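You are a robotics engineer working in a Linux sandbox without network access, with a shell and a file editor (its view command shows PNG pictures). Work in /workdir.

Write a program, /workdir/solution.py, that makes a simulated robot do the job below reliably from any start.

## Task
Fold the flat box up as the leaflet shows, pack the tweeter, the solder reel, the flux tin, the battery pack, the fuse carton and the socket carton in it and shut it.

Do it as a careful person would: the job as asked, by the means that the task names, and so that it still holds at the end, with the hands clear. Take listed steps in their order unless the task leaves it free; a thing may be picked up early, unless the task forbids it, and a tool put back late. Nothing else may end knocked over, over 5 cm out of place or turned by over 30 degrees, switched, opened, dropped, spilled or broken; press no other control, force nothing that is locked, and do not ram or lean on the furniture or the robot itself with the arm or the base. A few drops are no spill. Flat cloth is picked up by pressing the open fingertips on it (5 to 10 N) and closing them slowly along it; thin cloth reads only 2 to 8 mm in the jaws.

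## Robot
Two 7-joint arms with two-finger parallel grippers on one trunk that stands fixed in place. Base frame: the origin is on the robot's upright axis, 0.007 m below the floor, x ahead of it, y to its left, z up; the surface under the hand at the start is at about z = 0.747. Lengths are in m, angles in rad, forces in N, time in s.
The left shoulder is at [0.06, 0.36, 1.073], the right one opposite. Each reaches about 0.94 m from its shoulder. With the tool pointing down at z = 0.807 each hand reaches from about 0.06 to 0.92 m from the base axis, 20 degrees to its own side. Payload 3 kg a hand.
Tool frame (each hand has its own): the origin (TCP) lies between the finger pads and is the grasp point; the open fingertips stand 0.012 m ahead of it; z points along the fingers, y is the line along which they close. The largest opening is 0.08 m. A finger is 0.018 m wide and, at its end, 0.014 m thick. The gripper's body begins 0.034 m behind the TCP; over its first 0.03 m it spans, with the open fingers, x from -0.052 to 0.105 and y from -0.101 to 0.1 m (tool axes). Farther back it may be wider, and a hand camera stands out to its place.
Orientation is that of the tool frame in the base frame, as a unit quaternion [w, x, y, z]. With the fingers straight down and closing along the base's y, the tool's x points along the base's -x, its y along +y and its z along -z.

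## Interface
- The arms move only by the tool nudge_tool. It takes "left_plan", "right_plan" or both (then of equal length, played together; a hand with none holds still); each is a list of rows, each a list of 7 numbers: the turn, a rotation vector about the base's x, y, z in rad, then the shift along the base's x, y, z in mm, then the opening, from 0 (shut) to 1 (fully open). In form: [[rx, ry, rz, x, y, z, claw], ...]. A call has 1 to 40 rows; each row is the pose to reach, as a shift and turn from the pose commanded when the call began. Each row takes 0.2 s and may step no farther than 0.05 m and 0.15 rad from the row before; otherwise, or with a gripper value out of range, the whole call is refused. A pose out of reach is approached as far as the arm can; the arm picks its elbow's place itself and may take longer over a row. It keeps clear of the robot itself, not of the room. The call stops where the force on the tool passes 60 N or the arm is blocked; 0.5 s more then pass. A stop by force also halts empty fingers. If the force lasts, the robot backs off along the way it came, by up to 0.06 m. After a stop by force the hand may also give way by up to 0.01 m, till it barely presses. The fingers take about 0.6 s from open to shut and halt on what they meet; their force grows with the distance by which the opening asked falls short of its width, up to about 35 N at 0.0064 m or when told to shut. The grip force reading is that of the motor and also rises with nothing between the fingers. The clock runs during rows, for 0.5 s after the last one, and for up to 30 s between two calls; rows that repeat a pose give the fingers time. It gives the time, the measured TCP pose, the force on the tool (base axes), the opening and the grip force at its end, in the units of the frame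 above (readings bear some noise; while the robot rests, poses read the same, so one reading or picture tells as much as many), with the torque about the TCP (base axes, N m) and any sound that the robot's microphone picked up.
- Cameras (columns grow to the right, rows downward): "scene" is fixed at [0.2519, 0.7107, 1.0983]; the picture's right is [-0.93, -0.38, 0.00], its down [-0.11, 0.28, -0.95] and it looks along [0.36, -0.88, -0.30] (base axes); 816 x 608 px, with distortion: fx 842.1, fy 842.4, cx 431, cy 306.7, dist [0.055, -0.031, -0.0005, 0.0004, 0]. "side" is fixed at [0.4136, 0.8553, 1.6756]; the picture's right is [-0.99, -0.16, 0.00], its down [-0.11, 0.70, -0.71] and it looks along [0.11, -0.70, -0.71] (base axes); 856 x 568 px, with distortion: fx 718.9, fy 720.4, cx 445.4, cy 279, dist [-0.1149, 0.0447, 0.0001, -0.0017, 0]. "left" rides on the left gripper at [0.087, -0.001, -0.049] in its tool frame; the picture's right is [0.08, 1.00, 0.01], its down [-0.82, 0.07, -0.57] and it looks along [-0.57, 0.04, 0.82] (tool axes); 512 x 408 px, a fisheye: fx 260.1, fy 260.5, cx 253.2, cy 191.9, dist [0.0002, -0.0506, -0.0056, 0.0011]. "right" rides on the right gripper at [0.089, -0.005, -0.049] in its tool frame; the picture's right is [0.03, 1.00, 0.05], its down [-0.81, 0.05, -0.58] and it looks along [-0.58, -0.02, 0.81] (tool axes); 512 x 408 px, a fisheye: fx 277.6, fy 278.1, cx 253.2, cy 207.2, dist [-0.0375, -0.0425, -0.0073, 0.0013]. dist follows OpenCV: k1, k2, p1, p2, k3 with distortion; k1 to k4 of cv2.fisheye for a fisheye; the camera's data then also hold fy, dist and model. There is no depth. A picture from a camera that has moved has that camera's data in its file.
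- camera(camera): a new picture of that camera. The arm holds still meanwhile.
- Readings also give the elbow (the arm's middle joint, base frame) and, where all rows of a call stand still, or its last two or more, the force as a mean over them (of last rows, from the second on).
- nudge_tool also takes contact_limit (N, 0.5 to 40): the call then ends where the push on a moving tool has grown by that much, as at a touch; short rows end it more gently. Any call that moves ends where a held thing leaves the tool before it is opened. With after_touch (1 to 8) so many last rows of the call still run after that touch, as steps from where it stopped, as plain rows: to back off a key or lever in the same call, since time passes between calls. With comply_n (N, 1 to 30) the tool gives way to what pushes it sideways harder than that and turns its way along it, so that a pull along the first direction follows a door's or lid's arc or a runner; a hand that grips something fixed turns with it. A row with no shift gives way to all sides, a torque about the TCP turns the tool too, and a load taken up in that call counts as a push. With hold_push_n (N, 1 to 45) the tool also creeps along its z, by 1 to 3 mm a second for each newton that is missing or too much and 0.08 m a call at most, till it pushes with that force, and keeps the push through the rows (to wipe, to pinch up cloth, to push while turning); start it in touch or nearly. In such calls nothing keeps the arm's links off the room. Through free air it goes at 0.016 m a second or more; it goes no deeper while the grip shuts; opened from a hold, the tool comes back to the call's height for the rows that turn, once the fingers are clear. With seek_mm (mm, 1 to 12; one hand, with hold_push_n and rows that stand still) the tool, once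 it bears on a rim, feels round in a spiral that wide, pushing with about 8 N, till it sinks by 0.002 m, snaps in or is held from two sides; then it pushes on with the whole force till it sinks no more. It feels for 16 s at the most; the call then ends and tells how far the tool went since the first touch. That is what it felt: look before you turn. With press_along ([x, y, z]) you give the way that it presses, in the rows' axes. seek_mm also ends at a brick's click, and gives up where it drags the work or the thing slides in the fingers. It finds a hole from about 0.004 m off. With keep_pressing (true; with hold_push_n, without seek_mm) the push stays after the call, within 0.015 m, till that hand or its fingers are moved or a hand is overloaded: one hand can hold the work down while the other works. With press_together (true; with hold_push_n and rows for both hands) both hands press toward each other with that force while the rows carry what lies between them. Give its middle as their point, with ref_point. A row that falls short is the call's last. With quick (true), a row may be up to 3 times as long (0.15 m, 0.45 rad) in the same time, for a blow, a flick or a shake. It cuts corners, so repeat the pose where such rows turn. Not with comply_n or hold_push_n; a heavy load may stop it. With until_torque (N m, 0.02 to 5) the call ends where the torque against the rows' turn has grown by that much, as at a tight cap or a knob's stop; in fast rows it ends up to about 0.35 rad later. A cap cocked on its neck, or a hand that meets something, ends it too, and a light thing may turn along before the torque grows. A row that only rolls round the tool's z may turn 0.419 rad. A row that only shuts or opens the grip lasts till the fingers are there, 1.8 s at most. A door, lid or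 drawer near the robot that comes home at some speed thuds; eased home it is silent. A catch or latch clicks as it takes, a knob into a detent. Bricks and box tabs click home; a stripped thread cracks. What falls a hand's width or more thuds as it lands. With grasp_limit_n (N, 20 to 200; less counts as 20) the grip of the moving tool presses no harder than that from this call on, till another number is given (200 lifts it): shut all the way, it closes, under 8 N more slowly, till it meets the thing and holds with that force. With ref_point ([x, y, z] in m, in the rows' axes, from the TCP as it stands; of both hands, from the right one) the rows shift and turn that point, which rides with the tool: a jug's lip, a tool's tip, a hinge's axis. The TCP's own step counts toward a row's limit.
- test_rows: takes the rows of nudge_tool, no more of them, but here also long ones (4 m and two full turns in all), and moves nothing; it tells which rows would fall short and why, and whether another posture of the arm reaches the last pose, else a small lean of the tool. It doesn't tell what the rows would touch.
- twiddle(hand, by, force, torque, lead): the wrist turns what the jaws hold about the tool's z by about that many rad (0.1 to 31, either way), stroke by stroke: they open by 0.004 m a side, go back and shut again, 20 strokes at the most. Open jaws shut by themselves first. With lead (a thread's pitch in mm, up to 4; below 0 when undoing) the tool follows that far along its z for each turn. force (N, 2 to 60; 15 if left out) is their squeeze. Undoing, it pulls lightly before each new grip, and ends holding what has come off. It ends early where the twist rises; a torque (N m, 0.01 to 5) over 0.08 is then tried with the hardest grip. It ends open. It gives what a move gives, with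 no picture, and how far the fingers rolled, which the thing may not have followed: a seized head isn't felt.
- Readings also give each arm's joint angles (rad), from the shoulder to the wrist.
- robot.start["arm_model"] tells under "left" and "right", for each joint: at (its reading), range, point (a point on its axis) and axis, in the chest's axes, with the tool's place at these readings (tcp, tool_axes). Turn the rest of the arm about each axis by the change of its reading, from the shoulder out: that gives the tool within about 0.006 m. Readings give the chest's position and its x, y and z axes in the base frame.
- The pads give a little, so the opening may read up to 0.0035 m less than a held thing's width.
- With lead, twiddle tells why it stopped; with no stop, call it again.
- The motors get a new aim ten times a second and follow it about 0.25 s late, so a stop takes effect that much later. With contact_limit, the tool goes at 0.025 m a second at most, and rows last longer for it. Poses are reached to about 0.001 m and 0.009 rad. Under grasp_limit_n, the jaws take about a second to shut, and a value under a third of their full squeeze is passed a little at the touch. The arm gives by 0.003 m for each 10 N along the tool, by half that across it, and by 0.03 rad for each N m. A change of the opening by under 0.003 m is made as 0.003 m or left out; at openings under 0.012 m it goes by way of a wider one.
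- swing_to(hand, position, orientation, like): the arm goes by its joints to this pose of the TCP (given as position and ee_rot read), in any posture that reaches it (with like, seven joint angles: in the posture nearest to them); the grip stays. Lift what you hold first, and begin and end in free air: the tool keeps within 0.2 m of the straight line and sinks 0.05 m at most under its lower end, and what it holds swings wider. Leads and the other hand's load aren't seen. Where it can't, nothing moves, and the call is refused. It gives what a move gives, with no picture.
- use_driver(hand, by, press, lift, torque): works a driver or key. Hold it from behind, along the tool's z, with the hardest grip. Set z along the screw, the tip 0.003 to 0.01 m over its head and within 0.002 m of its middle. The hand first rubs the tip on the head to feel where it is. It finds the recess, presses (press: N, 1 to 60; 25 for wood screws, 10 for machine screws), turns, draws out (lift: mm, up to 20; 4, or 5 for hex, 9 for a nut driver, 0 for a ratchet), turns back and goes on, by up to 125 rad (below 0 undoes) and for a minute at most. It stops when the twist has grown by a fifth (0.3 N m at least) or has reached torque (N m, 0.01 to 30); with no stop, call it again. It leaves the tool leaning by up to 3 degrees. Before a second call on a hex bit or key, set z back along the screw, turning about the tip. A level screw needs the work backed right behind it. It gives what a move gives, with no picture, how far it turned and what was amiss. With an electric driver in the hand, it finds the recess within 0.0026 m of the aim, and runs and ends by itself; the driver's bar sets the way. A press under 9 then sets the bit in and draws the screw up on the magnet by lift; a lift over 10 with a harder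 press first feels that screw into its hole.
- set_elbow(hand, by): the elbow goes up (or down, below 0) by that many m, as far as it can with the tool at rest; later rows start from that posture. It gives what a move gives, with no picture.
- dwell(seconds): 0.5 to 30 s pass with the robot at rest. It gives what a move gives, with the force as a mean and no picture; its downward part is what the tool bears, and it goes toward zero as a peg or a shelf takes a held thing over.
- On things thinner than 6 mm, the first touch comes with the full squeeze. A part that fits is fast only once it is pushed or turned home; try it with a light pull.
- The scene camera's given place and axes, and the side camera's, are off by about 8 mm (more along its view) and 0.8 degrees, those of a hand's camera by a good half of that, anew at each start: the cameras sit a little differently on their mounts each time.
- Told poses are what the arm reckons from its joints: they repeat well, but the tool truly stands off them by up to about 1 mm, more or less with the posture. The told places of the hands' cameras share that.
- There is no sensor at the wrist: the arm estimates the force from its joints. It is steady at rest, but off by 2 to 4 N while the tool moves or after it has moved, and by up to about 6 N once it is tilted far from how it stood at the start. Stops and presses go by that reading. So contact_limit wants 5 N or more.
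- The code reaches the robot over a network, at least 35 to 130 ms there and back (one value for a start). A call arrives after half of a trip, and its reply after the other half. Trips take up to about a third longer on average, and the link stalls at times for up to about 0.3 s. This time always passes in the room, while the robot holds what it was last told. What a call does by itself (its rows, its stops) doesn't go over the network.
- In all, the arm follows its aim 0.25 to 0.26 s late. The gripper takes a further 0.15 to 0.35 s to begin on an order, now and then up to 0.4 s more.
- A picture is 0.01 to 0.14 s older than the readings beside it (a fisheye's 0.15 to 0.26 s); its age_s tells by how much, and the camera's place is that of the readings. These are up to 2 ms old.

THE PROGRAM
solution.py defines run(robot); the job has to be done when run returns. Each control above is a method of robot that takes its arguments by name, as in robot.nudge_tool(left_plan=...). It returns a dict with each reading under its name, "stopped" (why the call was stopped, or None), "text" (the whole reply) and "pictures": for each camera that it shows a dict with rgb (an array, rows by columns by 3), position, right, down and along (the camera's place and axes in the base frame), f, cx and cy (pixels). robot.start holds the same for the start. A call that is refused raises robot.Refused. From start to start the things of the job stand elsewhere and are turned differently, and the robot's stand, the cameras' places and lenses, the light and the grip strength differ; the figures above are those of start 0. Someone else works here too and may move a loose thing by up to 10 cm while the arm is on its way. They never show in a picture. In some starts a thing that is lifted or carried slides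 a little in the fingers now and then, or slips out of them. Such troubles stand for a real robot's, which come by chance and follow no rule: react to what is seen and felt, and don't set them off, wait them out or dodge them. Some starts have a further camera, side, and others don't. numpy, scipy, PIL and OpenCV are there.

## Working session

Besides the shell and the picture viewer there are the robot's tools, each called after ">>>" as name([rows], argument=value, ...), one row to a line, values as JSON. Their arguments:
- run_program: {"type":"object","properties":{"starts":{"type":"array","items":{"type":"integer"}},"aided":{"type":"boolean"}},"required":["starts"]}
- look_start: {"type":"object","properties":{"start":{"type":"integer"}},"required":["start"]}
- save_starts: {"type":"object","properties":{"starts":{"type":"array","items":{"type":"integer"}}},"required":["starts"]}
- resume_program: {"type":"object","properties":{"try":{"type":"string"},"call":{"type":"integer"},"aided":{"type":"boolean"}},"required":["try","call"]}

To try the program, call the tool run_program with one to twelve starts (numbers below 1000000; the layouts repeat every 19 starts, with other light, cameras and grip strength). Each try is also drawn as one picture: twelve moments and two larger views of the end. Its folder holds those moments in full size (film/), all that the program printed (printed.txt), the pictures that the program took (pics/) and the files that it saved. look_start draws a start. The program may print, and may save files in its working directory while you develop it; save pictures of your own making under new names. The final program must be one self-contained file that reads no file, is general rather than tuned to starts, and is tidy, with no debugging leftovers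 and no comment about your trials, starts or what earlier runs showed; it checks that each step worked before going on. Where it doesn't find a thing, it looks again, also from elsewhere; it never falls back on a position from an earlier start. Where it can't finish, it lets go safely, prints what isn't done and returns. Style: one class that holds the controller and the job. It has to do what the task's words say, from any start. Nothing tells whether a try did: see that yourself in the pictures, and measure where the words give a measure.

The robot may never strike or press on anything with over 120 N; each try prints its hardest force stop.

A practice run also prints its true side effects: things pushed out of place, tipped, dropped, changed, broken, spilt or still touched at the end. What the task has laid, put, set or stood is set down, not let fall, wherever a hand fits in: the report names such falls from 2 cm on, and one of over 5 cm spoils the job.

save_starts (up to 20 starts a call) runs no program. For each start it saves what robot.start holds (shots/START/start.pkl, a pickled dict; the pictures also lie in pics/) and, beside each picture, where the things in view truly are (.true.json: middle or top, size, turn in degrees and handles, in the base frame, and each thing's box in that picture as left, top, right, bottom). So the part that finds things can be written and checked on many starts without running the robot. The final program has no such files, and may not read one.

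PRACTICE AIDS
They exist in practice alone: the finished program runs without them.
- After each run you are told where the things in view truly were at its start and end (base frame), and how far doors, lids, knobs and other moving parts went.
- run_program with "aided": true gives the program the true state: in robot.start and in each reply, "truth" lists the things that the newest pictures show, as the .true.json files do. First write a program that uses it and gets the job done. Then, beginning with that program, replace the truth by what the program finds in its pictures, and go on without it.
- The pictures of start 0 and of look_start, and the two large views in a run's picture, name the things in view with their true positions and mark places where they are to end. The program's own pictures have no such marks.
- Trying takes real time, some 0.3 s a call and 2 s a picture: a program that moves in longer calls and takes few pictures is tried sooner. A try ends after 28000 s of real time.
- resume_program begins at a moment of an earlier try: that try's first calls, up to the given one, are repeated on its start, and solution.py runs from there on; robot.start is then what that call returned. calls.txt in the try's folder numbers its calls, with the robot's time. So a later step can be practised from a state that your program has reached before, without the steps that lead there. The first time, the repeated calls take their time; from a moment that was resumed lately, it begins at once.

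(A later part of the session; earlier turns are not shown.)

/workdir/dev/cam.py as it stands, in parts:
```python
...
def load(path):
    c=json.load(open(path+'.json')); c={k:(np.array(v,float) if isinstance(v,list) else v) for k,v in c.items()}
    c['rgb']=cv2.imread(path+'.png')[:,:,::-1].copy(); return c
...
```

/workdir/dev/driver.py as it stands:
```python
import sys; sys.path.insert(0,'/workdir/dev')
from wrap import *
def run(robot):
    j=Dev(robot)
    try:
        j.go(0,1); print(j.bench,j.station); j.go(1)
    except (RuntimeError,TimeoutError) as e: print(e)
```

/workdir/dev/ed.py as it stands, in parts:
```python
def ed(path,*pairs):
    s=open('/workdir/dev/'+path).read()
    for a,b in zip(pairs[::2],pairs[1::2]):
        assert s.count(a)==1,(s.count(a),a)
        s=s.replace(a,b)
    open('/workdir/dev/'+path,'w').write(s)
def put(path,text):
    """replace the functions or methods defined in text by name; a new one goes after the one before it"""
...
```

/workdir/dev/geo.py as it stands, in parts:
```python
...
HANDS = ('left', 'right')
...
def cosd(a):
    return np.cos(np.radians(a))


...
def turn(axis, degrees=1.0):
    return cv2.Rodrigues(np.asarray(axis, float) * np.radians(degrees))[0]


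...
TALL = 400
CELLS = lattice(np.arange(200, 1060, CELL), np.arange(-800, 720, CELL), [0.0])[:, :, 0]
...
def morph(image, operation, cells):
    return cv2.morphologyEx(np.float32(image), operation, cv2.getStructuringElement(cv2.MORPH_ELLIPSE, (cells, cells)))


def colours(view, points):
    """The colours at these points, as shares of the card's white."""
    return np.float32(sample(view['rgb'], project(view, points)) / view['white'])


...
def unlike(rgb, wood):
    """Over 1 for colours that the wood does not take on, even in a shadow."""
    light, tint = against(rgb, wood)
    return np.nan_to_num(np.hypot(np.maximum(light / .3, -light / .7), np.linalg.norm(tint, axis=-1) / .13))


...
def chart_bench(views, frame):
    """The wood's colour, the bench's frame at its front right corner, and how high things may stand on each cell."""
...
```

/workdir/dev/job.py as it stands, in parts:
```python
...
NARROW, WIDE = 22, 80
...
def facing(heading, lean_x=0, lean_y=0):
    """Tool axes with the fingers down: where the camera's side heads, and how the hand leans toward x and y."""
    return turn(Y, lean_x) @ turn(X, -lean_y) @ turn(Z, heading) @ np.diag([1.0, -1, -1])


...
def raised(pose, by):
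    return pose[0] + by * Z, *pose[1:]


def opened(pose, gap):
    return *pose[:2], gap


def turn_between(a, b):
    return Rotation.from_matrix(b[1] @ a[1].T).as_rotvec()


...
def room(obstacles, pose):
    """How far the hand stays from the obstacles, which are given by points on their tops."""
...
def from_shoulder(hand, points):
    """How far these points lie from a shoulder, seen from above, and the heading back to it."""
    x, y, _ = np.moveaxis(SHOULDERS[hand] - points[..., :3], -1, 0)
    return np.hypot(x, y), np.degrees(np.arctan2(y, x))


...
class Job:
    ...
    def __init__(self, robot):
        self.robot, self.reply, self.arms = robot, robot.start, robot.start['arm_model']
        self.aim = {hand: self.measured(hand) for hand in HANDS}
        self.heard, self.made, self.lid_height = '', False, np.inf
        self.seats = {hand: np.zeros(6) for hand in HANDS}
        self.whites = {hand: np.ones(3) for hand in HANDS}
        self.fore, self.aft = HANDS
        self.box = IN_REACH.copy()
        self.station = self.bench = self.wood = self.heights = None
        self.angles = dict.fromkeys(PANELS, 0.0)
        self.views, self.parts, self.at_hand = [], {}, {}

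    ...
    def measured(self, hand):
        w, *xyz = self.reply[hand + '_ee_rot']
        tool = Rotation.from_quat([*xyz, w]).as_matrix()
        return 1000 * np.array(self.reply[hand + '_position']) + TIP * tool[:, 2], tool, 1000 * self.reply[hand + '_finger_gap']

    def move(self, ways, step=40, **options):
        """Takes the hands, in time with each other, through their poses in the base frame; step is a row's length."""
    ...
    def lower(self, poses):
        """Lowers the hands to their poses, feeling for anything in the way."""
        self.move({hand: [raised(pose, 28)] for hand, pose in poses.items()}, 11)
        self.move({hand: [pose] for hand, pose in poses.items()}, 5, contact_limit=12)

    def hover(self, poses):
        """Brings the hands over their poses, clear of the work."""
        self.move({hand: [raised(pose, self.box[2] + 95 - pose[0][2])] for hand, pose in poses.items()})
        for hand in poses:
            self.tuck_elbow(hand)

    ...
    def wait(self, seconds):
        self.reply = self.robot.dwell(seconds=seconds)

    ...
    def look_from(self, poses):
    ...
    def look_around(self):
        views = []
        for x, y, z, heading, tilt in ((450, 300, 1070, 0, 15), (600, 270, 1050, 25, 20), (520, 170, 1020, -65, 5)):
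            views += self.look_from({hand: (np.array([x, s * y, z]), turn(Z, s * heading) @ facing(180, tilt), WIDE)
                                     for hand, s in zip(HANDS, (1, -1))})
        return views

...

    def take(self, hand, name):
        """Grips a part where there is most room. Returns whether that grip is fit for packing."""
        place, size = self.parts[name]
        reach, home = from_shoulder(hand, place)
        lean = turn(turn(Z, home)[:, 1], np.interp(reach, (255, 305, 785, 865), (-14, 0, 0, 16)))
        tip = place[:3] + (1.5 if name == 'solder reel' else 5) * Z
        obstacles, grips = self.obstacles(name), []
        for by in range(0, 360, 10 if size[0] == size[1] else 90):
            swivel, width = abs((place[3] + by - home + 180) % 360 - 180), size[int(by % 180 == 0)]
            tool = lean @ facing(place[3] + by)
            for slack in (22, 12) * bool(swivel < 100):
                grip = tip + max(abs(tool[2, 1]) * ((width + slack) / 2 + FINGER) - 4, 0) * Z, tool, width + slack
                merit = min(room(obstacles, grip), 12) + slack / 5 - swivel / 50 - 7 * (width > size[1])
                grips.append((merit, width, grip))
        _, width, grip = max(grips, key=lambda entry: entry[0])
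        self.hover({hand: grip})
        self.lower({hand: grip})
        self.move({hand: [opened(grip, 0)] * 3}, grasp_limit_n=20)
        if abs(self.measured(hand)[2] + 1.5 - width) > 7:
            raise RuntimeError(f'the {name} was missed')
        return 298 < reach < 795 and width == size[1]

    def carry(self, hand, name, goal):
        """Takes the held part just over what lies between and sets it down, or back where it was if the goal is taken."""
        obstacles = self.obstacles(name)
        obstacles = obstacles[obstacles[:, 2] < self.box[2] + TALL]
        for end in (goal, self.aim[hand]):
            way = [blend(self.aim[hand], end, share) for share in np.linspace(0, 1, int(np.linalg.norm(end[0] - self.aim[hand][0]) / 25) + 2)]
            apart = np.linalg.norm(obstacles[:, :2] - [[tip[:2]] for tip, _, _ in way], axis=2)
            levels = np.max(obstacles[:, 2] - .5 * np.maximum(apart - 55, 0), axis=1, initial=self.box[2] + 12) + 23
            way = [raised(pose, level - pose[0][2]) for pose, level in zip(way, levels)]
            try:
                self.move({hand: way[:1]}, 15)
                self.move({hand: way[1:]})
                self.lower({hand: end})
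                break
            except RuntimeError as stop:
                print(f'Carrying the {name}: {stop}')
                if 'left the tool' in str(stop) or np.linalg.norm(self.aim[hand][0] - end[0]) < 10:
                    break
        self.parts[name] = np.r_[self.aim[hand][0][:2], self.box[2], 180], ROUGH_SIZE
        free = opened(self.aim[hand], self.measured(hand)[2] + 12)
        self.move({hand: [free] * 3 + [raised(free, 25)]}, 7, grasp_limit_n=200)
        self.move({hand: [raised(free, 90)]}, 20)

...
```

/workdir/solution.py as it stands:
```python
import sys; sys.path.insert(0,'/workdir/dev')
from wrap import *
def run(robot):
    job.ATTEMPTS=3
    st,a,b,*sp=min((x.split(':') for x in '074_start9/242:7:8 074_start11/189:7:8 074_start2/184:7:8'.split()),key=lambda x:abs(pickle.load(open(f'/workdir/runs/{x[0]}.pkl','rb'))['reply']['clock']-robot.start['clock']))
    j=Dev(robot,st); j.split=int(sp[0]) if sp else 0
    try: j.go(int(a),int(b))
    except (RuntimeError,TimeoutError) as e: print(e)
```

>>> resume_program(try="074_start9", call=242, aided=true)

```text
start 9: the program ran to its end; ended at 469 s after 28 calls; force stops 0; side effects: none; picture: runs/091_start9/film.png
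truly, at the start (base frame, m): flat box middle [0.527, 0.016, 0.74], turned -160.0 degrees; tweeter middle [0.583, 0.394, 0.749], turned 91.0 degrees; flat box inside top [0.528, 0.015, 0.741], turned -160.0 degrees; solder reel middle [0.446, 0.217, 0.747], turned -84.0 degrees; flux tin middle [0.429, -0.255, 0.748], turned -14.0 degrees; battery pack middle [0.397, 0.442, 0.746], turned -158.0 degrees; fuse carton middle [0.635, -0.397, 0.747], turned -1.0 degrees; socket carton middle [0.513, -0.426, 0.747], turned 159.0 degrees; flat box left front ear middle [0.603, 0.157, 0.74], turned to -0.0 degrees (shut 90.0, open 0.0); flat box inner wall middle [0.474, 0.162, 0.74], turned to 0.0 degrees (shut 90.0, open 0.0); flat box wall top middle [0.483, 0.139, 0.74], turned to -0.0 degrees (shut 90.0, open 0.0); flat box right lid wing middle [0.494, -0.215, 0.74], turned to 0.0 degrees (shut 90.0, open 0.0); flat box front wall middle [0.492, 0.114, 0.74], turned to -0.0 degrees (shut 90.0, open 0.0); flat box left side middle [0.639, 0.057, 0.74], turned to 0.0 degrees (shut 90.0, open 0.0); leaflet middle [0.83, 0.103, 0.871], turned -83.0 degrees; flat box right back ear middle [0.45, -0.122, 0.74], turned to 0.0 degrees (shut 90.0, open 0.0)
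truly, at the end (base frame, m): flat box middle [0.457, 0.009, 0.74], turned -179.0 degrees; tweeter middle [0.583, 0.394, 0.749], turned 91.0 degrees; flat box inside top [0.457, 0.007, 0.741], turned -179.0 degrees; solder reel middle [0.539, 0.249, 0.747], turned -81.0 degrees; flux tin middle [0.43, -0.384, 0.748], turned -37.0 degrees; battery pack middle [0.397, 0.442, 0.746], turned -158.0 degrees; fuse carton middle [0.635, -0.397, 0.747], turned -1.0 degrees; socket carton middle [0.513, -0.426, 0.747], turned 159.0 degrees; flat box wall top middle [0.456, 0.088, 0.785], turned to 80.4 degrees (shut 90.0, open 0.0); flat box left front ear middle [0.524, 0.088, 0.763], turned to 89.6 degrees (shut 90.0, open 0.0); flat box front wall middle [0.456, 0.091, 0.762], turned to 89.4 degrees (shut 90.0, open 0.0); flat box inner wall middle [0.456, 0.084, 0.764], turned to 98.5 degrees (shut 90.0, open 0.0); flat box right front ear middle [0.388, 0.087, 0.763], turned to 89.6 degrees (shut 90.0, open 0.0); flat box lid middle [0.459, -0.194, 0.74], turned to -0.1 degrees (shut 90.0, open 0.0); flat box left side middle [0.554, 0.01, 0.762], turned to 88.7 degrees (shut 90.0, open 0.0); flat box left lid wing middle [0.569, -0.196, 0.74], turned to 0.2 degrees (shut 90.0, open 0.0)
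truly, parts that move: flat box left front ear turns from 90 (shut) to 0 (open) degrees: -0 at the start, -0 to 99.3 on the way, 89.6 at the end; flat box inner wall turns from 90 (shut) to 0 (open) degrees: 0 at the start, 0 to 110.2 on the way, 98.5 at the end; flat box wall top turns from 90 (shut) to 0 (open) degrees: -0 at the start, -0 to 98.3 on the way, 80.4 at the end; flat box right lid wing turns from 90 (shut) to 0 (open) degrees: 0 at the start, 0 to 0 on the way, 0 at the end; flat box front wall turns from 90 (shut) to 0 (open) degrees: -0 at the start, -0 to 91.4 on the way, 89.4 at the end; flat box left side turns from 90 (shut) to 0 (open) degrees: 0 at the start, 0 to 90.5 on the way, 88.7 at the end; flat box right back ear turns from 90 (shut) to 0 (open) degrees: 0 at the start, -0.9 to 0 on the way, -0.9 at the end; flat box right front ear turns from 90 (shut) to 0 (open) degrees: 78.5 at the start, 78.5 to 103.5 on the way, 89.6 at the end
```

```bash
cd /workdir/dev; cat ../runs/091_start9/rep.txt; cat ../runs/091_start9/log.txt | tail -19 | cut -c1-170
```

```text
  ! 260 fold_front ['stopped in row 1 (left hand): the held thing left the tool; the commanded pose is now the ']
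  ! 264 fold_front ['heard: click, click']
270 469s #7 0.98 b[0. 2. 2.] y0 fe-=90/88 in=98/72 to=80/71 fr=89/83 s-=89/86 fe+=90/87 s+=89/88
250 427s raise_edge:577 l[ 0 -199 2] f[ -0 -11 -1] g21 r[-1 60 5] f[ 3 5 22] g80 b[0 2 2] y0
251 431s raise_edge:579 l[ 5 -198 1] f[ 1 -6 -1] g22 r[-2 61 5] f[ 3 8 22] g80 b[-1 3 2] y0 to=2 fr=3
252 435s raise_edge:579 l[ 5 -197 1] f[ 1 -9 -0] g22 r[-2 62 5] f[ 1 9 21] g80 b[-1 3 2] y0 in=2 fr=5
253 440s raise_edge:584 l[ -0 -135 80] f[ 1 -3 -2] g22 r[-2 61 5] f[ 1 7 20] g80 b[-1 3 2] y0 fe-=83 in=8 to=8 fr=63 fe+=82
254 444s fold_front:666 l[ -2 -91 43] f[ 2 -14 10] g79 r[-2 61 5] f[ 0 7 20] g80 b[-1 3 2] y0 fe-=99 in=27 to=63 fr=91 fe+=104
255 447s fold_front:667 l[ -1 -88 42] f[-2 -3 8] g80 r[ 0 200 100] f[-0 1 -1] g80 b[-1 5 2] y0 in=24 to=66 s-=85 fe+=101 s+=85
256 448s fold_front:669 l[ -1 -66 35] f[-2 -3 6] g35 b[0 3 2] y0 fe-=94 in=23 to=92 s-=90 fe+=94 s+=90
257 450s fold_front:669 l[ -1 -65 23] f[-1 -0 7] g35 b[0 4 2] y0 in=37 to=98
258 451s fold_front:669 l[ -1 -67 14] f[ 3 -2 8] g29 b[0 1 2] y0 fe-=92 in=51 fe+=92
259 453s fold_front:669 l[ -1 -71 11] f[ 1 -1 6] g25 b[ 0 -0 2] y0 fe-=90 in=61 fr=89 fe+=90
260 454s fold_front:669 l[ -1 -74 12] f[ 0 -2 -1] g17 b[-1 1 2] y0 in=91 to=78
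261 455s fold_front:669 l[ -1 -75 12] f[-1 -1 4] g17 b[ 0 -0 2] y0
262 457s fold_front:673 l[ -0 -78 13] f[ 1 -2 0] g9 b[ 0 -0 3] y0 t1 in=110 to=70
263 459s fold_front:674 l[ -0 -78 13] f[-0 3 -2] g10 b[ 0 -0 2] y0 in=108 to=72
264 460s fold_front:677 l[ -1 -77 10] f[ 3 -1 7] g10 b[0 1 2] y0 in=100 to=81
265 461s fold_front:678 l[ 0 -78 13] f[ 1 -2 -1] g10 b[ 1 -0 4] y0 t1
266 464s fold_front:679 l[ -0 -78 38] f[-1 -1 -1] g80 b[ 1 -0 2] y0
267 466s rise:240 l[ 0 -78 110] f[-1 -2 -2] g80 r[ -0 200 110] f[-1 2 -1] g80 b[ 1 -0 2] y0
268 469s look_from:283 l[ -37 -140 219] f[ 0 -2 -0] g80 r[-45 240 240] f[-0 0 -2] g80 b[ 1 -0 2] y0
```

```bash
cd /workdir/runs; for d in 082* 083* 084* 085* 086* 087* 088*; do echo "== $d"; head -c 1500 $d/printed.txt; done
```

```text
== 082_start5
air 40.00:40.2/0.1 40.00:40.2/0.0 40.00:39.8/0.0 40.00:39.8/0.0 40.00:39.8/0.0 40.00:39.8/0.1 40.00:39.8/0.1 40.00:39.8/0.0 40.00:39.8/0.0 40.00:39.8/0.0 40.00:39.8/0.1 40.00:39.8/0.1
air up 40.00:39.8/0.1 40.00:39.8/0.1 40.00:39.8/0.0 40.00:40.0/0.1 40.00:40.0/0.0 40.00:40.5/0.0
small 39.50:40.5/0.0 39.00:40.5/0.0 38.50:37.4/0.1 38.00:37.4/0.0 37.50:37.4/0.1 37.00:37.4/0.1 36.50:37.4/0.0 36.00:37.4/0.1 35.50:34.6/0.0 35.00:34.6/0.2
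ramp 39.50:41.4/0.0
31.90:31.5/0.1 31.80:31.4/0.0 31.70:31.4/0.1 31.60:31.4/0.1 31.50:31.4/0.1 31.40:31.4/0.2 31.30:31.4/0.4 31.20:31.4/0.2 31.10:31.4/0.5 31.00:31.4/0.0 30.90:31.4/1.1 30.80:31.4/0.3 30.70:33.4/2.6 30.60:31.0/15.1
31.90:31.8/0.1 31.80:31.8/0.0 31.70:31.8/0.1 31.60:31.8/0.1 31.50:31.8/0.1 31.40:31.8/0.0 31.30:31.4/0.1 31.20:31.4/0.0 31.10:31.4/0.0 31.00:31.4/0.2 30.90:30.7/29.1
31.90:31.7/0.0 31.80:31.7/0.1 31.70:31.7/0.0 31.60:31.7/0.0 31.50:31.7/0.0 31.40:31.7/0.0 31.30:31.7/0.0 31.20:31.7/0.1 31.10:31.4/0.7 31.00:31.4/0.8 30.90:31.4/0.2 30.80:31.0/17.6
31.90:31.4/0.0 31.80:31.4/0.1 31.70:31.4/0.1 31.60:31.4/0.0 31.50:31.4/0.1 31.40:31.8/0.1 31.30:31.4/1.2 31.20:31.4/1.2 31.10:31.4/0.2 31.00:31.4/0.0 30.90:30.7/29.1
31.90:31.7/0.1 31.80:32.2/0.2 31.70:31.4/0.1 31.60:31.4/0.1 31.50:31.4/0.2 31.40:31.4/0.0 31.30:31.4/0.0 31.20:31.4/0.1 31.10:31.4/0.1 31.00:31.4/0.1 30.90:30.7/29.5
== 083_start5
31.70:0.0/0.0[742] 31.63:0.1/0.1[742] 31.56:0.6/0.4[744] 31.49:0.0/0.0[742] 31.42:0.0/0.1[742] 31.35:0.0/0.0[742] 31.28:0.1/0.0[742] 31.21:0.1/0.1[742] 31.14:0.1/0.0[742] 31.07:0.1/0.0[742] 31.00:0.0/0.0[742] 30.93:0.1/0.1[742] 30.86:0.0/0.0[742] 30.79:2.7/3.1[750] 30.72:30.4/30.6[750]
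31.70:0.0/0.1[742] 31.63:0.0/0.0[742] 31.56:0.1/0.1[742] 31.49:0.0/0.1[742] 31.42:0.1/0.1[742] 31.35:0.1/0.1[742] 31.28:0.0/0.1[742] 31.21:0.0/0.0[742] 31.14:1.4/1.4[750] 31.07:0.4/0.2[742] 31.00:0.0/0.0[742] 30.93:0.2/0.0[742] 30.86:0.1/0.0[742] 30.79:3.7/2.7[750] 30.72:30.1/30.1[750]
31.70:0.1/0.1[742] 31.63:0.1/0.2[742] 31.56:0.1/0.1[742] 31.49:0.1/0.0[742] 31.42:0.1/0.1[742] 31.35:0.1/0.1[742] 31.28:0.0/0.1[742] 31.21:0.1/0.2[742] 31.14:1.9/1.6[750] 31.07:0.6/0.3[742] 31.00:0.1/0.2[742] 30.93:0.1/0.1[742] 30.86:0.0/0.2[742] 30.79:2.1/2.4[750] 30.72:29.7/29.0[750]
31.70:0.0/0.1[742] 31.63:0.1/0.1[742] 31.56:0.0/0.0[742] 31.49:0.1/0.1[742] 31.42:0.0/0.1[742] 31.35:0.1/0.0[742] 31.28:0.0/0.2[742] 31.21:1.6/1.8[749] 31.14:0.4/0.1[742] 31.07:0.1/0.0[742] 31.00:0.0/0.0[742] 30.93:0.2/0.0[742] 30.86:0.1/0.1[742] 30.79:2.9/2.7[750] 30.72:30.3/30.7[750]
== 084_start5
30.900:1.3/1.1 30.887:0.0/0.1 30.875:0.1/0.1 30.863:0.0/0.0 30.850:0.0/0.1 30.838:3.1/3.2 30.825:0.7/0.3 30.813:29.3/29.6
30.900:1.8/1.7 30.887:0.3/0.6 30.875:0.0/0.1 30.863:0.1/0.0 30.850:0.1/0.0 30.838:2.3/2.4 30.825:0.1/0.5 30.813:30.3/30.6
30.900:2.1/2.1 30.887:0.9/0.5 30.875:0.0/0.0 30.863:0.0/0.0 30.850:0.0/0.1 30.838:3.0/2.4 30.825:0.0/0.7 30.813:30.7/30.8
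30.900:1.9/1.5 30.887:0.1/0.1 30.875:0.1/0.0 30.863:0.0/0.1 30.850:0.0/0.0 30.838:3.0/2.7 30.825:0.1/0.0 30.813:28.8/30.0
== 085_start5
31.2 1.3 0.0 0.0 0.0 0.1 0.1 0.0
31.0 0.0 0.0 0.1 0.1 0.1 0.1 0.0
30.9 0.1 0.0 0.0 0.0 0.0 0.1 0.0
30.85 0.1 0.1 0.0 0.1 0.0 0.2 0.1
30.838 2.6 30.0 1.6 29.9 2.0 30.0 2.5
30.825 29.0 1.7 29.6 1.6 29.7 1.9 29.4
30.813 1.8 29.1 1.5 30.9 2.1 30.0 1.8
30.79 29.3 1.7 29.5 1.7 29.4 1.5 29.8
roll 0.1 34.5:0.1/0.0[0] 34.1:0.0/0.0[0] 33.7:0.1/0.0[0] 33.3:0.1/0.1[0] 32.9:0.0/0.2[0] 32.5:0.1/0.0[0] 32.1:0.2/0.2[0] 31.7:0.6/0.0[0] 31.3:2.4/2.3[8] 30.9:29.7/30.1[8]
roll 0.25 34.5:0.3/0.0[0] 34.1:0.1/0.0[0] 33.7:0.1/0.1[0] 33.3:0.2/0.0[0] 32.9:0.3/0.0[0] 32.5:0.4/0.1[0] 32.1:29.4/29.4[8] 31.7:30.5/30.2[8] 31.3:17.9/17.9[8] 30.9:18.4/18.6[8]
twist 0.05 33.5:0.1/0.0[0] 33.1:0.0/0.1[0] 32.7:0.1/0.1[0] 32.3:1.1/0.0[0] 31.9:0.8/0.1[0] 31.5:8.7/8.7[8] 31.1:1.5/1.1[8]
twist 0.14 33.5:0.4/0.0[0] 33.1:0.2/0.0[0] 32.7:0.5/0.2[0] 32.3:0.5/0.0[0] 31.9:0.7/0.0[0] 31.5:0.6/0.1[0] 31.1:0.8/1.0[8]
== 086_start5
clock: 155.5
left_position: [0.4369, 0.3419, 0.9972]
left_ee_rot: [0.0, 0.001, 1.0, 0.002]
left_contact_force: [-0.5, 1.5, 0.1]
left_mean force: [-0.56, 1.56, 0.15]
left_torque: [-0.18, -0.14, -0.09]
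left_finger_gap: 0.0798
left_gripper_force: 0.0
left_joint angles: [-0.169, -0.431, 0.225, 2.71, 0.12, 0.855, -0.045]
left_elbow: [0.005, 0.3322, 1.3941]
right_position: [0.3956, -0.2724, 0.7517]
right_ee_rot: [-0.001, 0.561, 0.828, 0.001]
right_contact_force: [-0.6, 0.0, 0.2]
right_mean force: [-0.59, -0.1, 0.24]
right_torque: [0.2, 0.13, 0.15]
right_finger_gap: 0.0314
right_gripper_force: 0.2
right_joint angles: [0.197, 0.339, -0.003, 2.815, -0.244, -0.012, 1.627]
right_elbow: [0.239, -0.325, 1.344]
right joints allow a turn about the tool's z of: [1.571, -6.109]
chest position: [-0.0, 0.0001, 1.073]
chest axes: [[1.0, 0.0, 0.0], [0.0, 1.0, 0.0], [0.0, 0.0, 1.0]]
== 087_start5
== 088_start5
a8 38.1 37.1 37.1 37.1 37.1 37.1 37.1 37.1 37.1 37.1 37.1 38.2 37.1
a12 37.1 38.2 37.6 37.6 37.8 37.9 38.1 38.1 38.1 38.1 38.1 38.1 38.1
b1 38.1 37.8 37.8 37.6 38.4 38.2 38.1 38.2 38.2 38.1 38.1 37.9 37.8
b3 37.8 38.6 38.4 38.2 37.9 37.9 37.9 38.1 38.1 37.6 37.6 38.4 38.1
b3s 38.1 38.2 38.1 38.1 37.9 37.9 38.4 37.9 38.1 38.1 37.8 37.4 37.4
bq 37.4 38.2 38.2 38.2 38.1 38.1 38.1 38.1 37.9 37.6 38.6 38.6 38.4
open 38.4 37.9 38.1 38.2 38.4
shut 38.4 38.1 38.1 38.1 38.1
shut20 38.1 37.8 38.1 38.4 38.1
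```

```bash
cd /workdir/runs; ls 086* 087* 088* 085*; for d in 087* 088*; do cat $d/solution.py 2>/dev/null | head -40; done; head -c 1500 087*/rep.txt; ls 087*/*.txt
```

```text
085_start5:
calls.txt
film
film.png
printed.txt
solution.py

086_start5:
D.pkl
calls.txt
film
film.png
pics
printed.txt
solution.py

087_start5:
D.pkl
calls.txt
film
film.png
printed.txt
solution.py

088_start5:
calls.txt
film
film.png
printed.txt
solution.py
import numpy as np,pickle
def run(robot):
    def n(ws,dz=0,r=(0,0,0),**k): return robot.nudge_tool(right_plan=[[*r,0,0,dz,w/80] for w in ws],**k)
    rg=np.random.default_rng(0); D=[]
    for lim in (200,20):
        g=n([50]*4,grasp_limit_n=lim)['right_finger_gap']*1000
        for k in range(60):
            w=rg.uniform(40,42) if k%2==0 else rg.uniform(45.5,50)
            x=n([w]*4); D.append((lim,g,w,x['right_finger_gap']*1000)); g=D[-1][-1]
    pickle.dump(D,open('D.pkl','wb'))
import numpy as np,pickle
def run(robot):
    def n(ws,dz=None,**k):
        x=robot.nudge_tool(right_plan=[[0,0,0,0,0,z,w/80] for w,z in zip(ws,dz or [0]*40)],**k); return round(x['right_finger_gap']*1000,1)
    def d(): return round(robot.dwell(seconds=1)['right_finger_gap']*1000,1)
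    def series(tag,f,N=12):
        g=n([38]*3,grasp_limit_n=200); o=[g]
        for _ in range(N): f(38); o.append(d())
        print(tag,*o)
    series('a8',lambda g:n([g+8]*2+[g]*3,grasp_limit_n=20))
    series('a12',lambda g:n([g+12]*2+[g]*3,grasp_limit_n=20))
    series('b1',lambda g:n([g+8,g,g],[1.5,0,0]))
    series('b3',lambda g:n([g+8,g]*4,[1.5,0]*4))
    series('b3s',lambda g:n([g+4,g]*4,[1.5,0]*4))
    series('bq',lambda g:n([g+8,g]*4,[1.5,0]*4,quick=True))
    n([60]*3,[20,40,40])
    series('open',lambda g:n([80]*3+[g]*3),4)
    series('shut',lambda g:n([0]*3+[g]*3),4)
    series('shut20',lambda g:n([0]*3+[g]*3,grasp_limit_n=20),4)
087_start5/calls.txt
087_start5/printed.txthead: cannot open '087*/rep.txt' for reading: No such file or directory
```

```bash
cd /workdir/dev; grep -n "^def \|^[A-Z_]* *=" geo.py; sed -n '/^def chart_bench/,/^def [a-z_]*(/p' geo.py; cat hv.py; cat ed.py
```

```text
11:HANDS = ('left', 'right')
16:def sind(a):
20:def cosd(a):
24:def unit(v):
28:def turn(axis, degrees=1.0):
32:def axes_of(frame):
37:def to_base(frame, points):
41:def to_frame(frame, points):
45:def lattice(*axes):
51:def cutting_plan():
73:PANELS = cutting_plan()
74:CARD = 3.0
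77:def edge_marks(corners, spacing=6.0):
88:MARKS = {name: edge_marks(corners) for name, (_, corners) in PANELS.items()}
89:OWNER = np.concatenate([[name] * len(points) for name, (points, _) in MARKS.items()])
90:CREASES = {name: (np.array([*c[0], CARD / 2]), np.sign(cv2.contourArea(np.float32(c), oriented=True))
94:def folded(angles):
109:def eye(view):
114:def project(view, points):
123:def sample(image, pixels):
128:def make_view(picture, tcp, tool, gap, seat):
145:def outline(view, frame, angles, whole=False):
164:def find_edges(view, pixels, across, reach):
174:def search_box(views, frame, angles, shifts, turns):
188:def fit_box(views, frame, angles, loose=(), calibrate=False, level=True, reaches=(16, 8, 4, 3)):
219:def support(views, frame, angles):
229:def agreement(views, frame, angles):
234:def ear_angle(view, frame, angles, name):
246:def find_box(views, guess, angles, span, turns):
255:CELL = 4.0
256:TALL = 400
257:CELLS = lattice(np.arange(200, 1060, CELL), np.arange(-800, 720, CELL), [0.0])[:, :, 0]
260:PARTS = {'tweeter': (None, (42, 42, 19), True, .3),
268:def morph(image, operation, cells):
272:def colours(view, points):
277:def against(rgb, wood):
283:def unlike(rgb, wood):
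289:def likeness(rgb, hue, wood):
300:def score_parts(views, wood, height):
319:def find_parts(views, wood, allowed, height):
329:def fit_silhouette(hull, slant, size, disc):
344:def patches(like, dark):
355:def fit_part(view, name, near, wood, others, span):
377:def find_rim(tops, through, heading, offsets, turns, half):
391:def smooth_wood(top, where):
405:def chart_bench(views, frame):
def chart_bench(views, frame):
    """The wood's colour, the bench's frame at its front right corner, and how high things may stand on each cell."""
    blank = np.zeros(CELLS.shape[:2], np.uint8)
    marks = (to_base(frame, folded({})[0]) - CELLS[0, 0])[:, 1::-1] / CELL
    for name in PANELS:
        cv2.fillPoly(blank, [np.int32(np.round(marks[OWNER == name]))], 1)
    blank = morph(blank, cv2.MORPH_DILATE, 7) > 0
    tops = [np.where(blank[..., None], np.nan, colours(view, CELLS + [0, 0, frame[2]])) for view in views]

    front, heading = find_rim(tops, 255 * X, 0, np.arange(0, frame[0] - 310, 4), np.arange(-14, 15), 500)
    deep = turn(Z, heading)[:, 0]
    end, _ = find_rim(tops, front + 220 * deep, heading + 90, np.arange(-780, -430, 4), [0], 200)
    bench = np.array([*(end - 220 * deep)[:2], frame[2], heading + 180])
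    ahead, beyond, _ = np.moveaxis(to_frame(bench, CELLS), -1, 0)

    open_bench = (ahead < -8) & (beyond < -8) & ~blank
    wood = np.nanmedian(np.array(tops)[:, open_bench & (ahead > -380)], axis=(0, 1))
    even = [top / smooth_wood(top, open_bench & (ahead > -400)) * wood for top in tops]
    top = np.ma.median(np.ma.masked_invalid(even), axis=0).filled(np.nan)
    taken = open_bench & (unlike(top, wood) > 1)
    bulky = morph(morph(taken, cv2.MORPH_CLOSE, 3), cv2.MORPH_OPEN, 19)
    bulky = morph(morph(bulky, cv2.MORPH_DILATE, 11) * taken, cv2.MORPH_CLOSE, 15)
    heights = np.where((bulky > 0) | (beyond > 0), TALL, 16 * ndimage.binary_opening(taken, np.ones((2, 2))))
    return wood, bench, heights
import sys,pickle,warnings; warnings.simplefilter('ignore')
from job import *
ims=[]
for a in sys.argv[1:]:
    D=pickle.load(open(f'../runs/{a}.pkl','rb')); V=[{**v,'rgb':np.float32(v['rgb'])} for v in D['views']]
    top=np.nan_to_num(np.nanmedian([colours(v,CELLS+D['box'][2]*Z) for v in V],0))[...,::-1]*200; h=D['heights']
    o=top.copy(); o[h>0]=o[h>0]*.5+[100,0,0]; o[h>=TALL]=np.c_[0*h[h>=TALL],h[h>=TALL],255+0*h[h>=TALL]]
    ims+= [top[::-1,::-1],o[::-1,::-1]]
    print([(k,t['centre'],t.get('size'),t.get('yaw')) for k,t in D['T'].items() if 'meter' in k])
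cv2.imwrite('a.png',cv2.resize(np.hstack(ims).clip(0,255),None,fx=2,fy=2,interpolation=0))
def ed(path,*pairs):
    s=open('/workdir/dev/'+path).read()
    for a,b in zip(pairs[::2],pairs[1::2]):
        assert s.count(a)==1,(s.count(a),a)
        s=s.replace(a,b)
    open('/workdir/dev/'+path,'w').write(s)
def put(path,text):
    """replace the functions or methods defined in text by name; a new one goes after the one before it"""
    import re
    s=open('/workdir/dev/'+path).read(); text=text.strip('\n'); ind=re.match(' *',text).group(); end=None
    for blk in re.split(r'\n+(?=%sdef )'%ind,text):
        name=re.match(r' *def (\w+)',blk).group(1)
        m=re.search(r'^%sdef %s\(.*(\n+%s .*)*'%(ind,name,ind),s,re.M)
        if m: a,b=m.span()
        else: a=b=end; blk=('\n\n' if ind else '\n\n\n')+blk
        s=s[:a]+blk+s[b:]; end=a+len(blk)
    open('/workdir/dev/'+path,'w').write(s)
def cut(path,*names):
    import re
    s=open('/workdir/dev/'+path).read()
    for name in names:
        m=re.search(r'^( *)def %s\(.*(\n+\1 .*)*\n+'%name,s,re.M); s=s[:m.start()]+s[m.end():]
    open('/workdir/dev/'+path,'w').write(s)
```

```bash
cd /workdir/dev; cp job.py job_ctx11a.py; cp geo.py geo_ctx11a.py; python - <<'E'
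from ed import *
put('job.py','''
    def take(self, hand, name):
        """Grips a part where there is most room. Returns whether that grip is fit for packing."""
        place, size = self.parts[name]
        reach, home = from_shoulder(hand, place)
        lean = np.interp(reach, (255, 300, 790, 865), (-14, 0, 0, 16))
        tip, obstacles, grips = place[:3] + 6 * Z, self.obstacles(name), []
        for by in range(0, 360, 10 if size[0] == size[1] else 90):
            swivel, width = abs((place[3] + by - home + 180) % 360 - 180), size[int(by % 180 == 0)]
            for slack in (22, 12) * bool(swivel < (50 if lean else 100)):
                grip = tip, turn(Z, place[3] + by) @ facing(0, min(lean / cosd(swivel), 18)), width + slack
                balked = sum(np.linalg.norm(tip - other[0]) < 15 and np.linalg.norm(turn_between(grip, other)) < .6 for other in self.balked)
                merit = min(room(obstacles, grip), 12) + slack / 5 - swivel / 50 - 7 * (width > size[1]) - 15 * balked
                grips.append((merit, width, grip))
        _, width, grip = max(grips, key=lambda entry: entry[0])
        self.balked.append(grip)
        self.hover({hand: grip})
        self.lower({hand: grip})
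        self.balked.pop()
        if 'carton' in name:
            self.close_gently(hand, width)
        else:
            self.move({hand: [opened(grip, 0)] * 3}, grasp_limit_n=20)
        if abs(self.measured(hand)[2] + 1.5 - width) > 7:
            raise RuntimeError(f'the {name} was missed')
        return not lean and width == size[1]

    def close_gently(self, hand, width):
        """Closes the jaws to less than a millimetre under a carton's true width; beyond that they would crush it.

        They only move by whole millimetres, so each try starts from an opening whose fraction quick orders have changed.
        """
        pose, widest = self.aim[hand], width + 3
        for _ in range(80):
            self.move({hand: [opened(pose, widest + 11), opened(raised(pose, 1.5), widest + 4)] * 4 + [opened(pose, widest + 4)]},
                      grasp_limit_n=200)
            self.wait(.7)
            gap = self.measured(hand)[2]
            gap -= np.floor(gap - widest + .75)
            self.move({hand: [opened(pose, gap)] * 3 + [opened(raised(pose, 3), gap)] * 2})
            force = self.reply[hand + '_gripper_force']
            if force > .75:
                return
            widest = min(widest, gap + force / 2)
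            if widest < width - 4:
                break
        raise RuntimeError('the carton was missed')
''')
ed('job.py',"self.views, self.parts, self.at_hand = [], {}, {}","self.views, self.balked, self.parts, self.at_hand = [], [], {}, {}",
"for end in (goal, self.aim[hand]):","for end in (opened(goal, self.aim[hand][2]), self.aim[hand]):",
"""        for x, y, z, heading, tilt in ((450, 300, 1070, 0, 15), (600, 270, 1050, 25, 20), (520, 170, 1020, -65, 5)):
            views += self.look_from({hand: (np.array([x, s * y, z]), turn(Z, s * heading) @ facing(180, tilt), WIDE)
                                     for hand, s in zip(HANDS, (1, -1))})""",
"""        for x, ys, z, heading, tilt in ((450, (400, -300), 1070, 0, 15), (600, (270, -270), 1050, 25, 20), (520, (170, -170), 1020, -65, 5)):
            views += self.look_from({hand: (np.array([x, y, z]), turn(Z, np.sign(y) * heading) @ facing(180, tilt), WIDE)
                                     for hand, y in zip(HANDS, ys)})""")
ed('geo.py',"""    taken = open_bench & (unlike(top, wood) > 1)
    bulky = morph(morph(taken, cv2.MORPH_CLOSE, 3), cv2.MORPH_OPEN, 19)
    bulky = morph(morph(bulky, cv2.MORPH_DILATE, 11) * taken, cv2.MORPH_CLOSE, 15)
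""","""    taken = open_bench & (unlike(top, wood) > 1)
    distance, nearest = ndimage.distance_transform_edt(np.isnan(top[..., 0]) & open_bench, return_indices=True)
    suspect = taken[tuple(nearest)] & (distance < 10)
    bulky = morph(morph(suspect, cv2.MORPH_CLOSE, 3), cv2.MORPH_OPEN, 19)
    bulky = morph(morph(bulky, cv2.MORPH_DILATE, 11) * suspect, cv2.MORPH_CLOSE, 15)
""")
E
cat > hv2.py <<'E'
import sys,pickle,warnings; warnings.simplefilter('ignore')
from job import *
ims=[]
for a in sys.argv[1:]:
    D=pickle.load(open(f'../runs/{a}.pkl','rb')); V=[{**v,'rgb':np.float32(v['rgb'])} for v in D['views']]
    top=np.nan_to_num(np.nanmedian([colours(v,CELLS+D['box'][2]*Z) for v in V],0))[...,::-1]*200; h=chart_bench(V,D['box'])[2]
    o=top.copy(); o[h>0]=o[h>0]*.5+[100,0,0]; o[h>=TALL]=top[h>=TALL]*.5+[0,0,120]
    ims+= [o[::-1,::-1]]
ims+=[0*ims[0]]*(-len(ims)%3)
cv2.imwrite('a.png',np.vstack([np.hstack(ims[i:i+3]) for i in range(0,len(ims),3)]).clip(0,255))
E
python hv2.py $(for d in ../runs/074*; do echo $(basename $d)/$(grep -m1 '#0' $d/rep.txt | cut -d' ' -f1); done)
```

```text
[ WARN:0@3.608] global loadsave.cpp:1063 imwrite_ Unsupported depth image for selected encoder is fallbacked to CV_8U.
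```

View /workdir/dev/a.png

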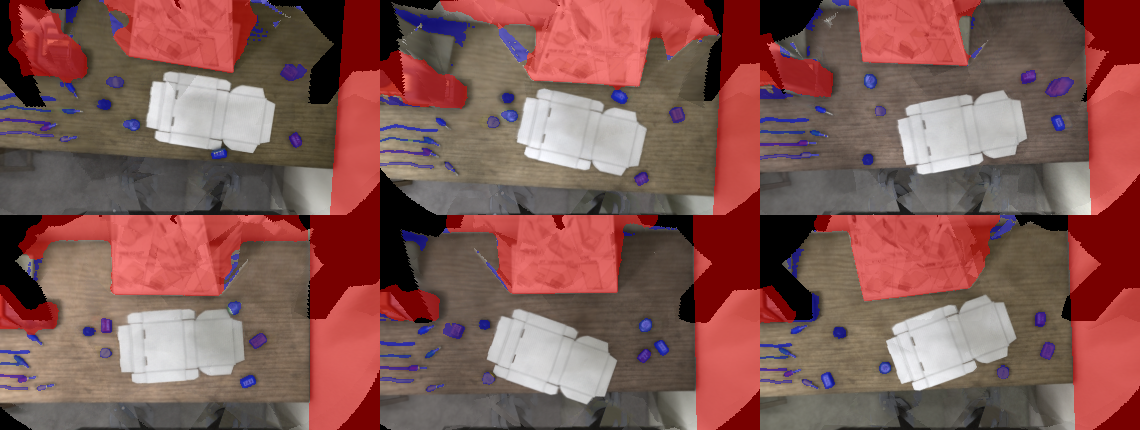

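```bash
cd /workdir/dev; cp driver.py ../solution.py; python -c "import job"
```

```text
(no output)
```

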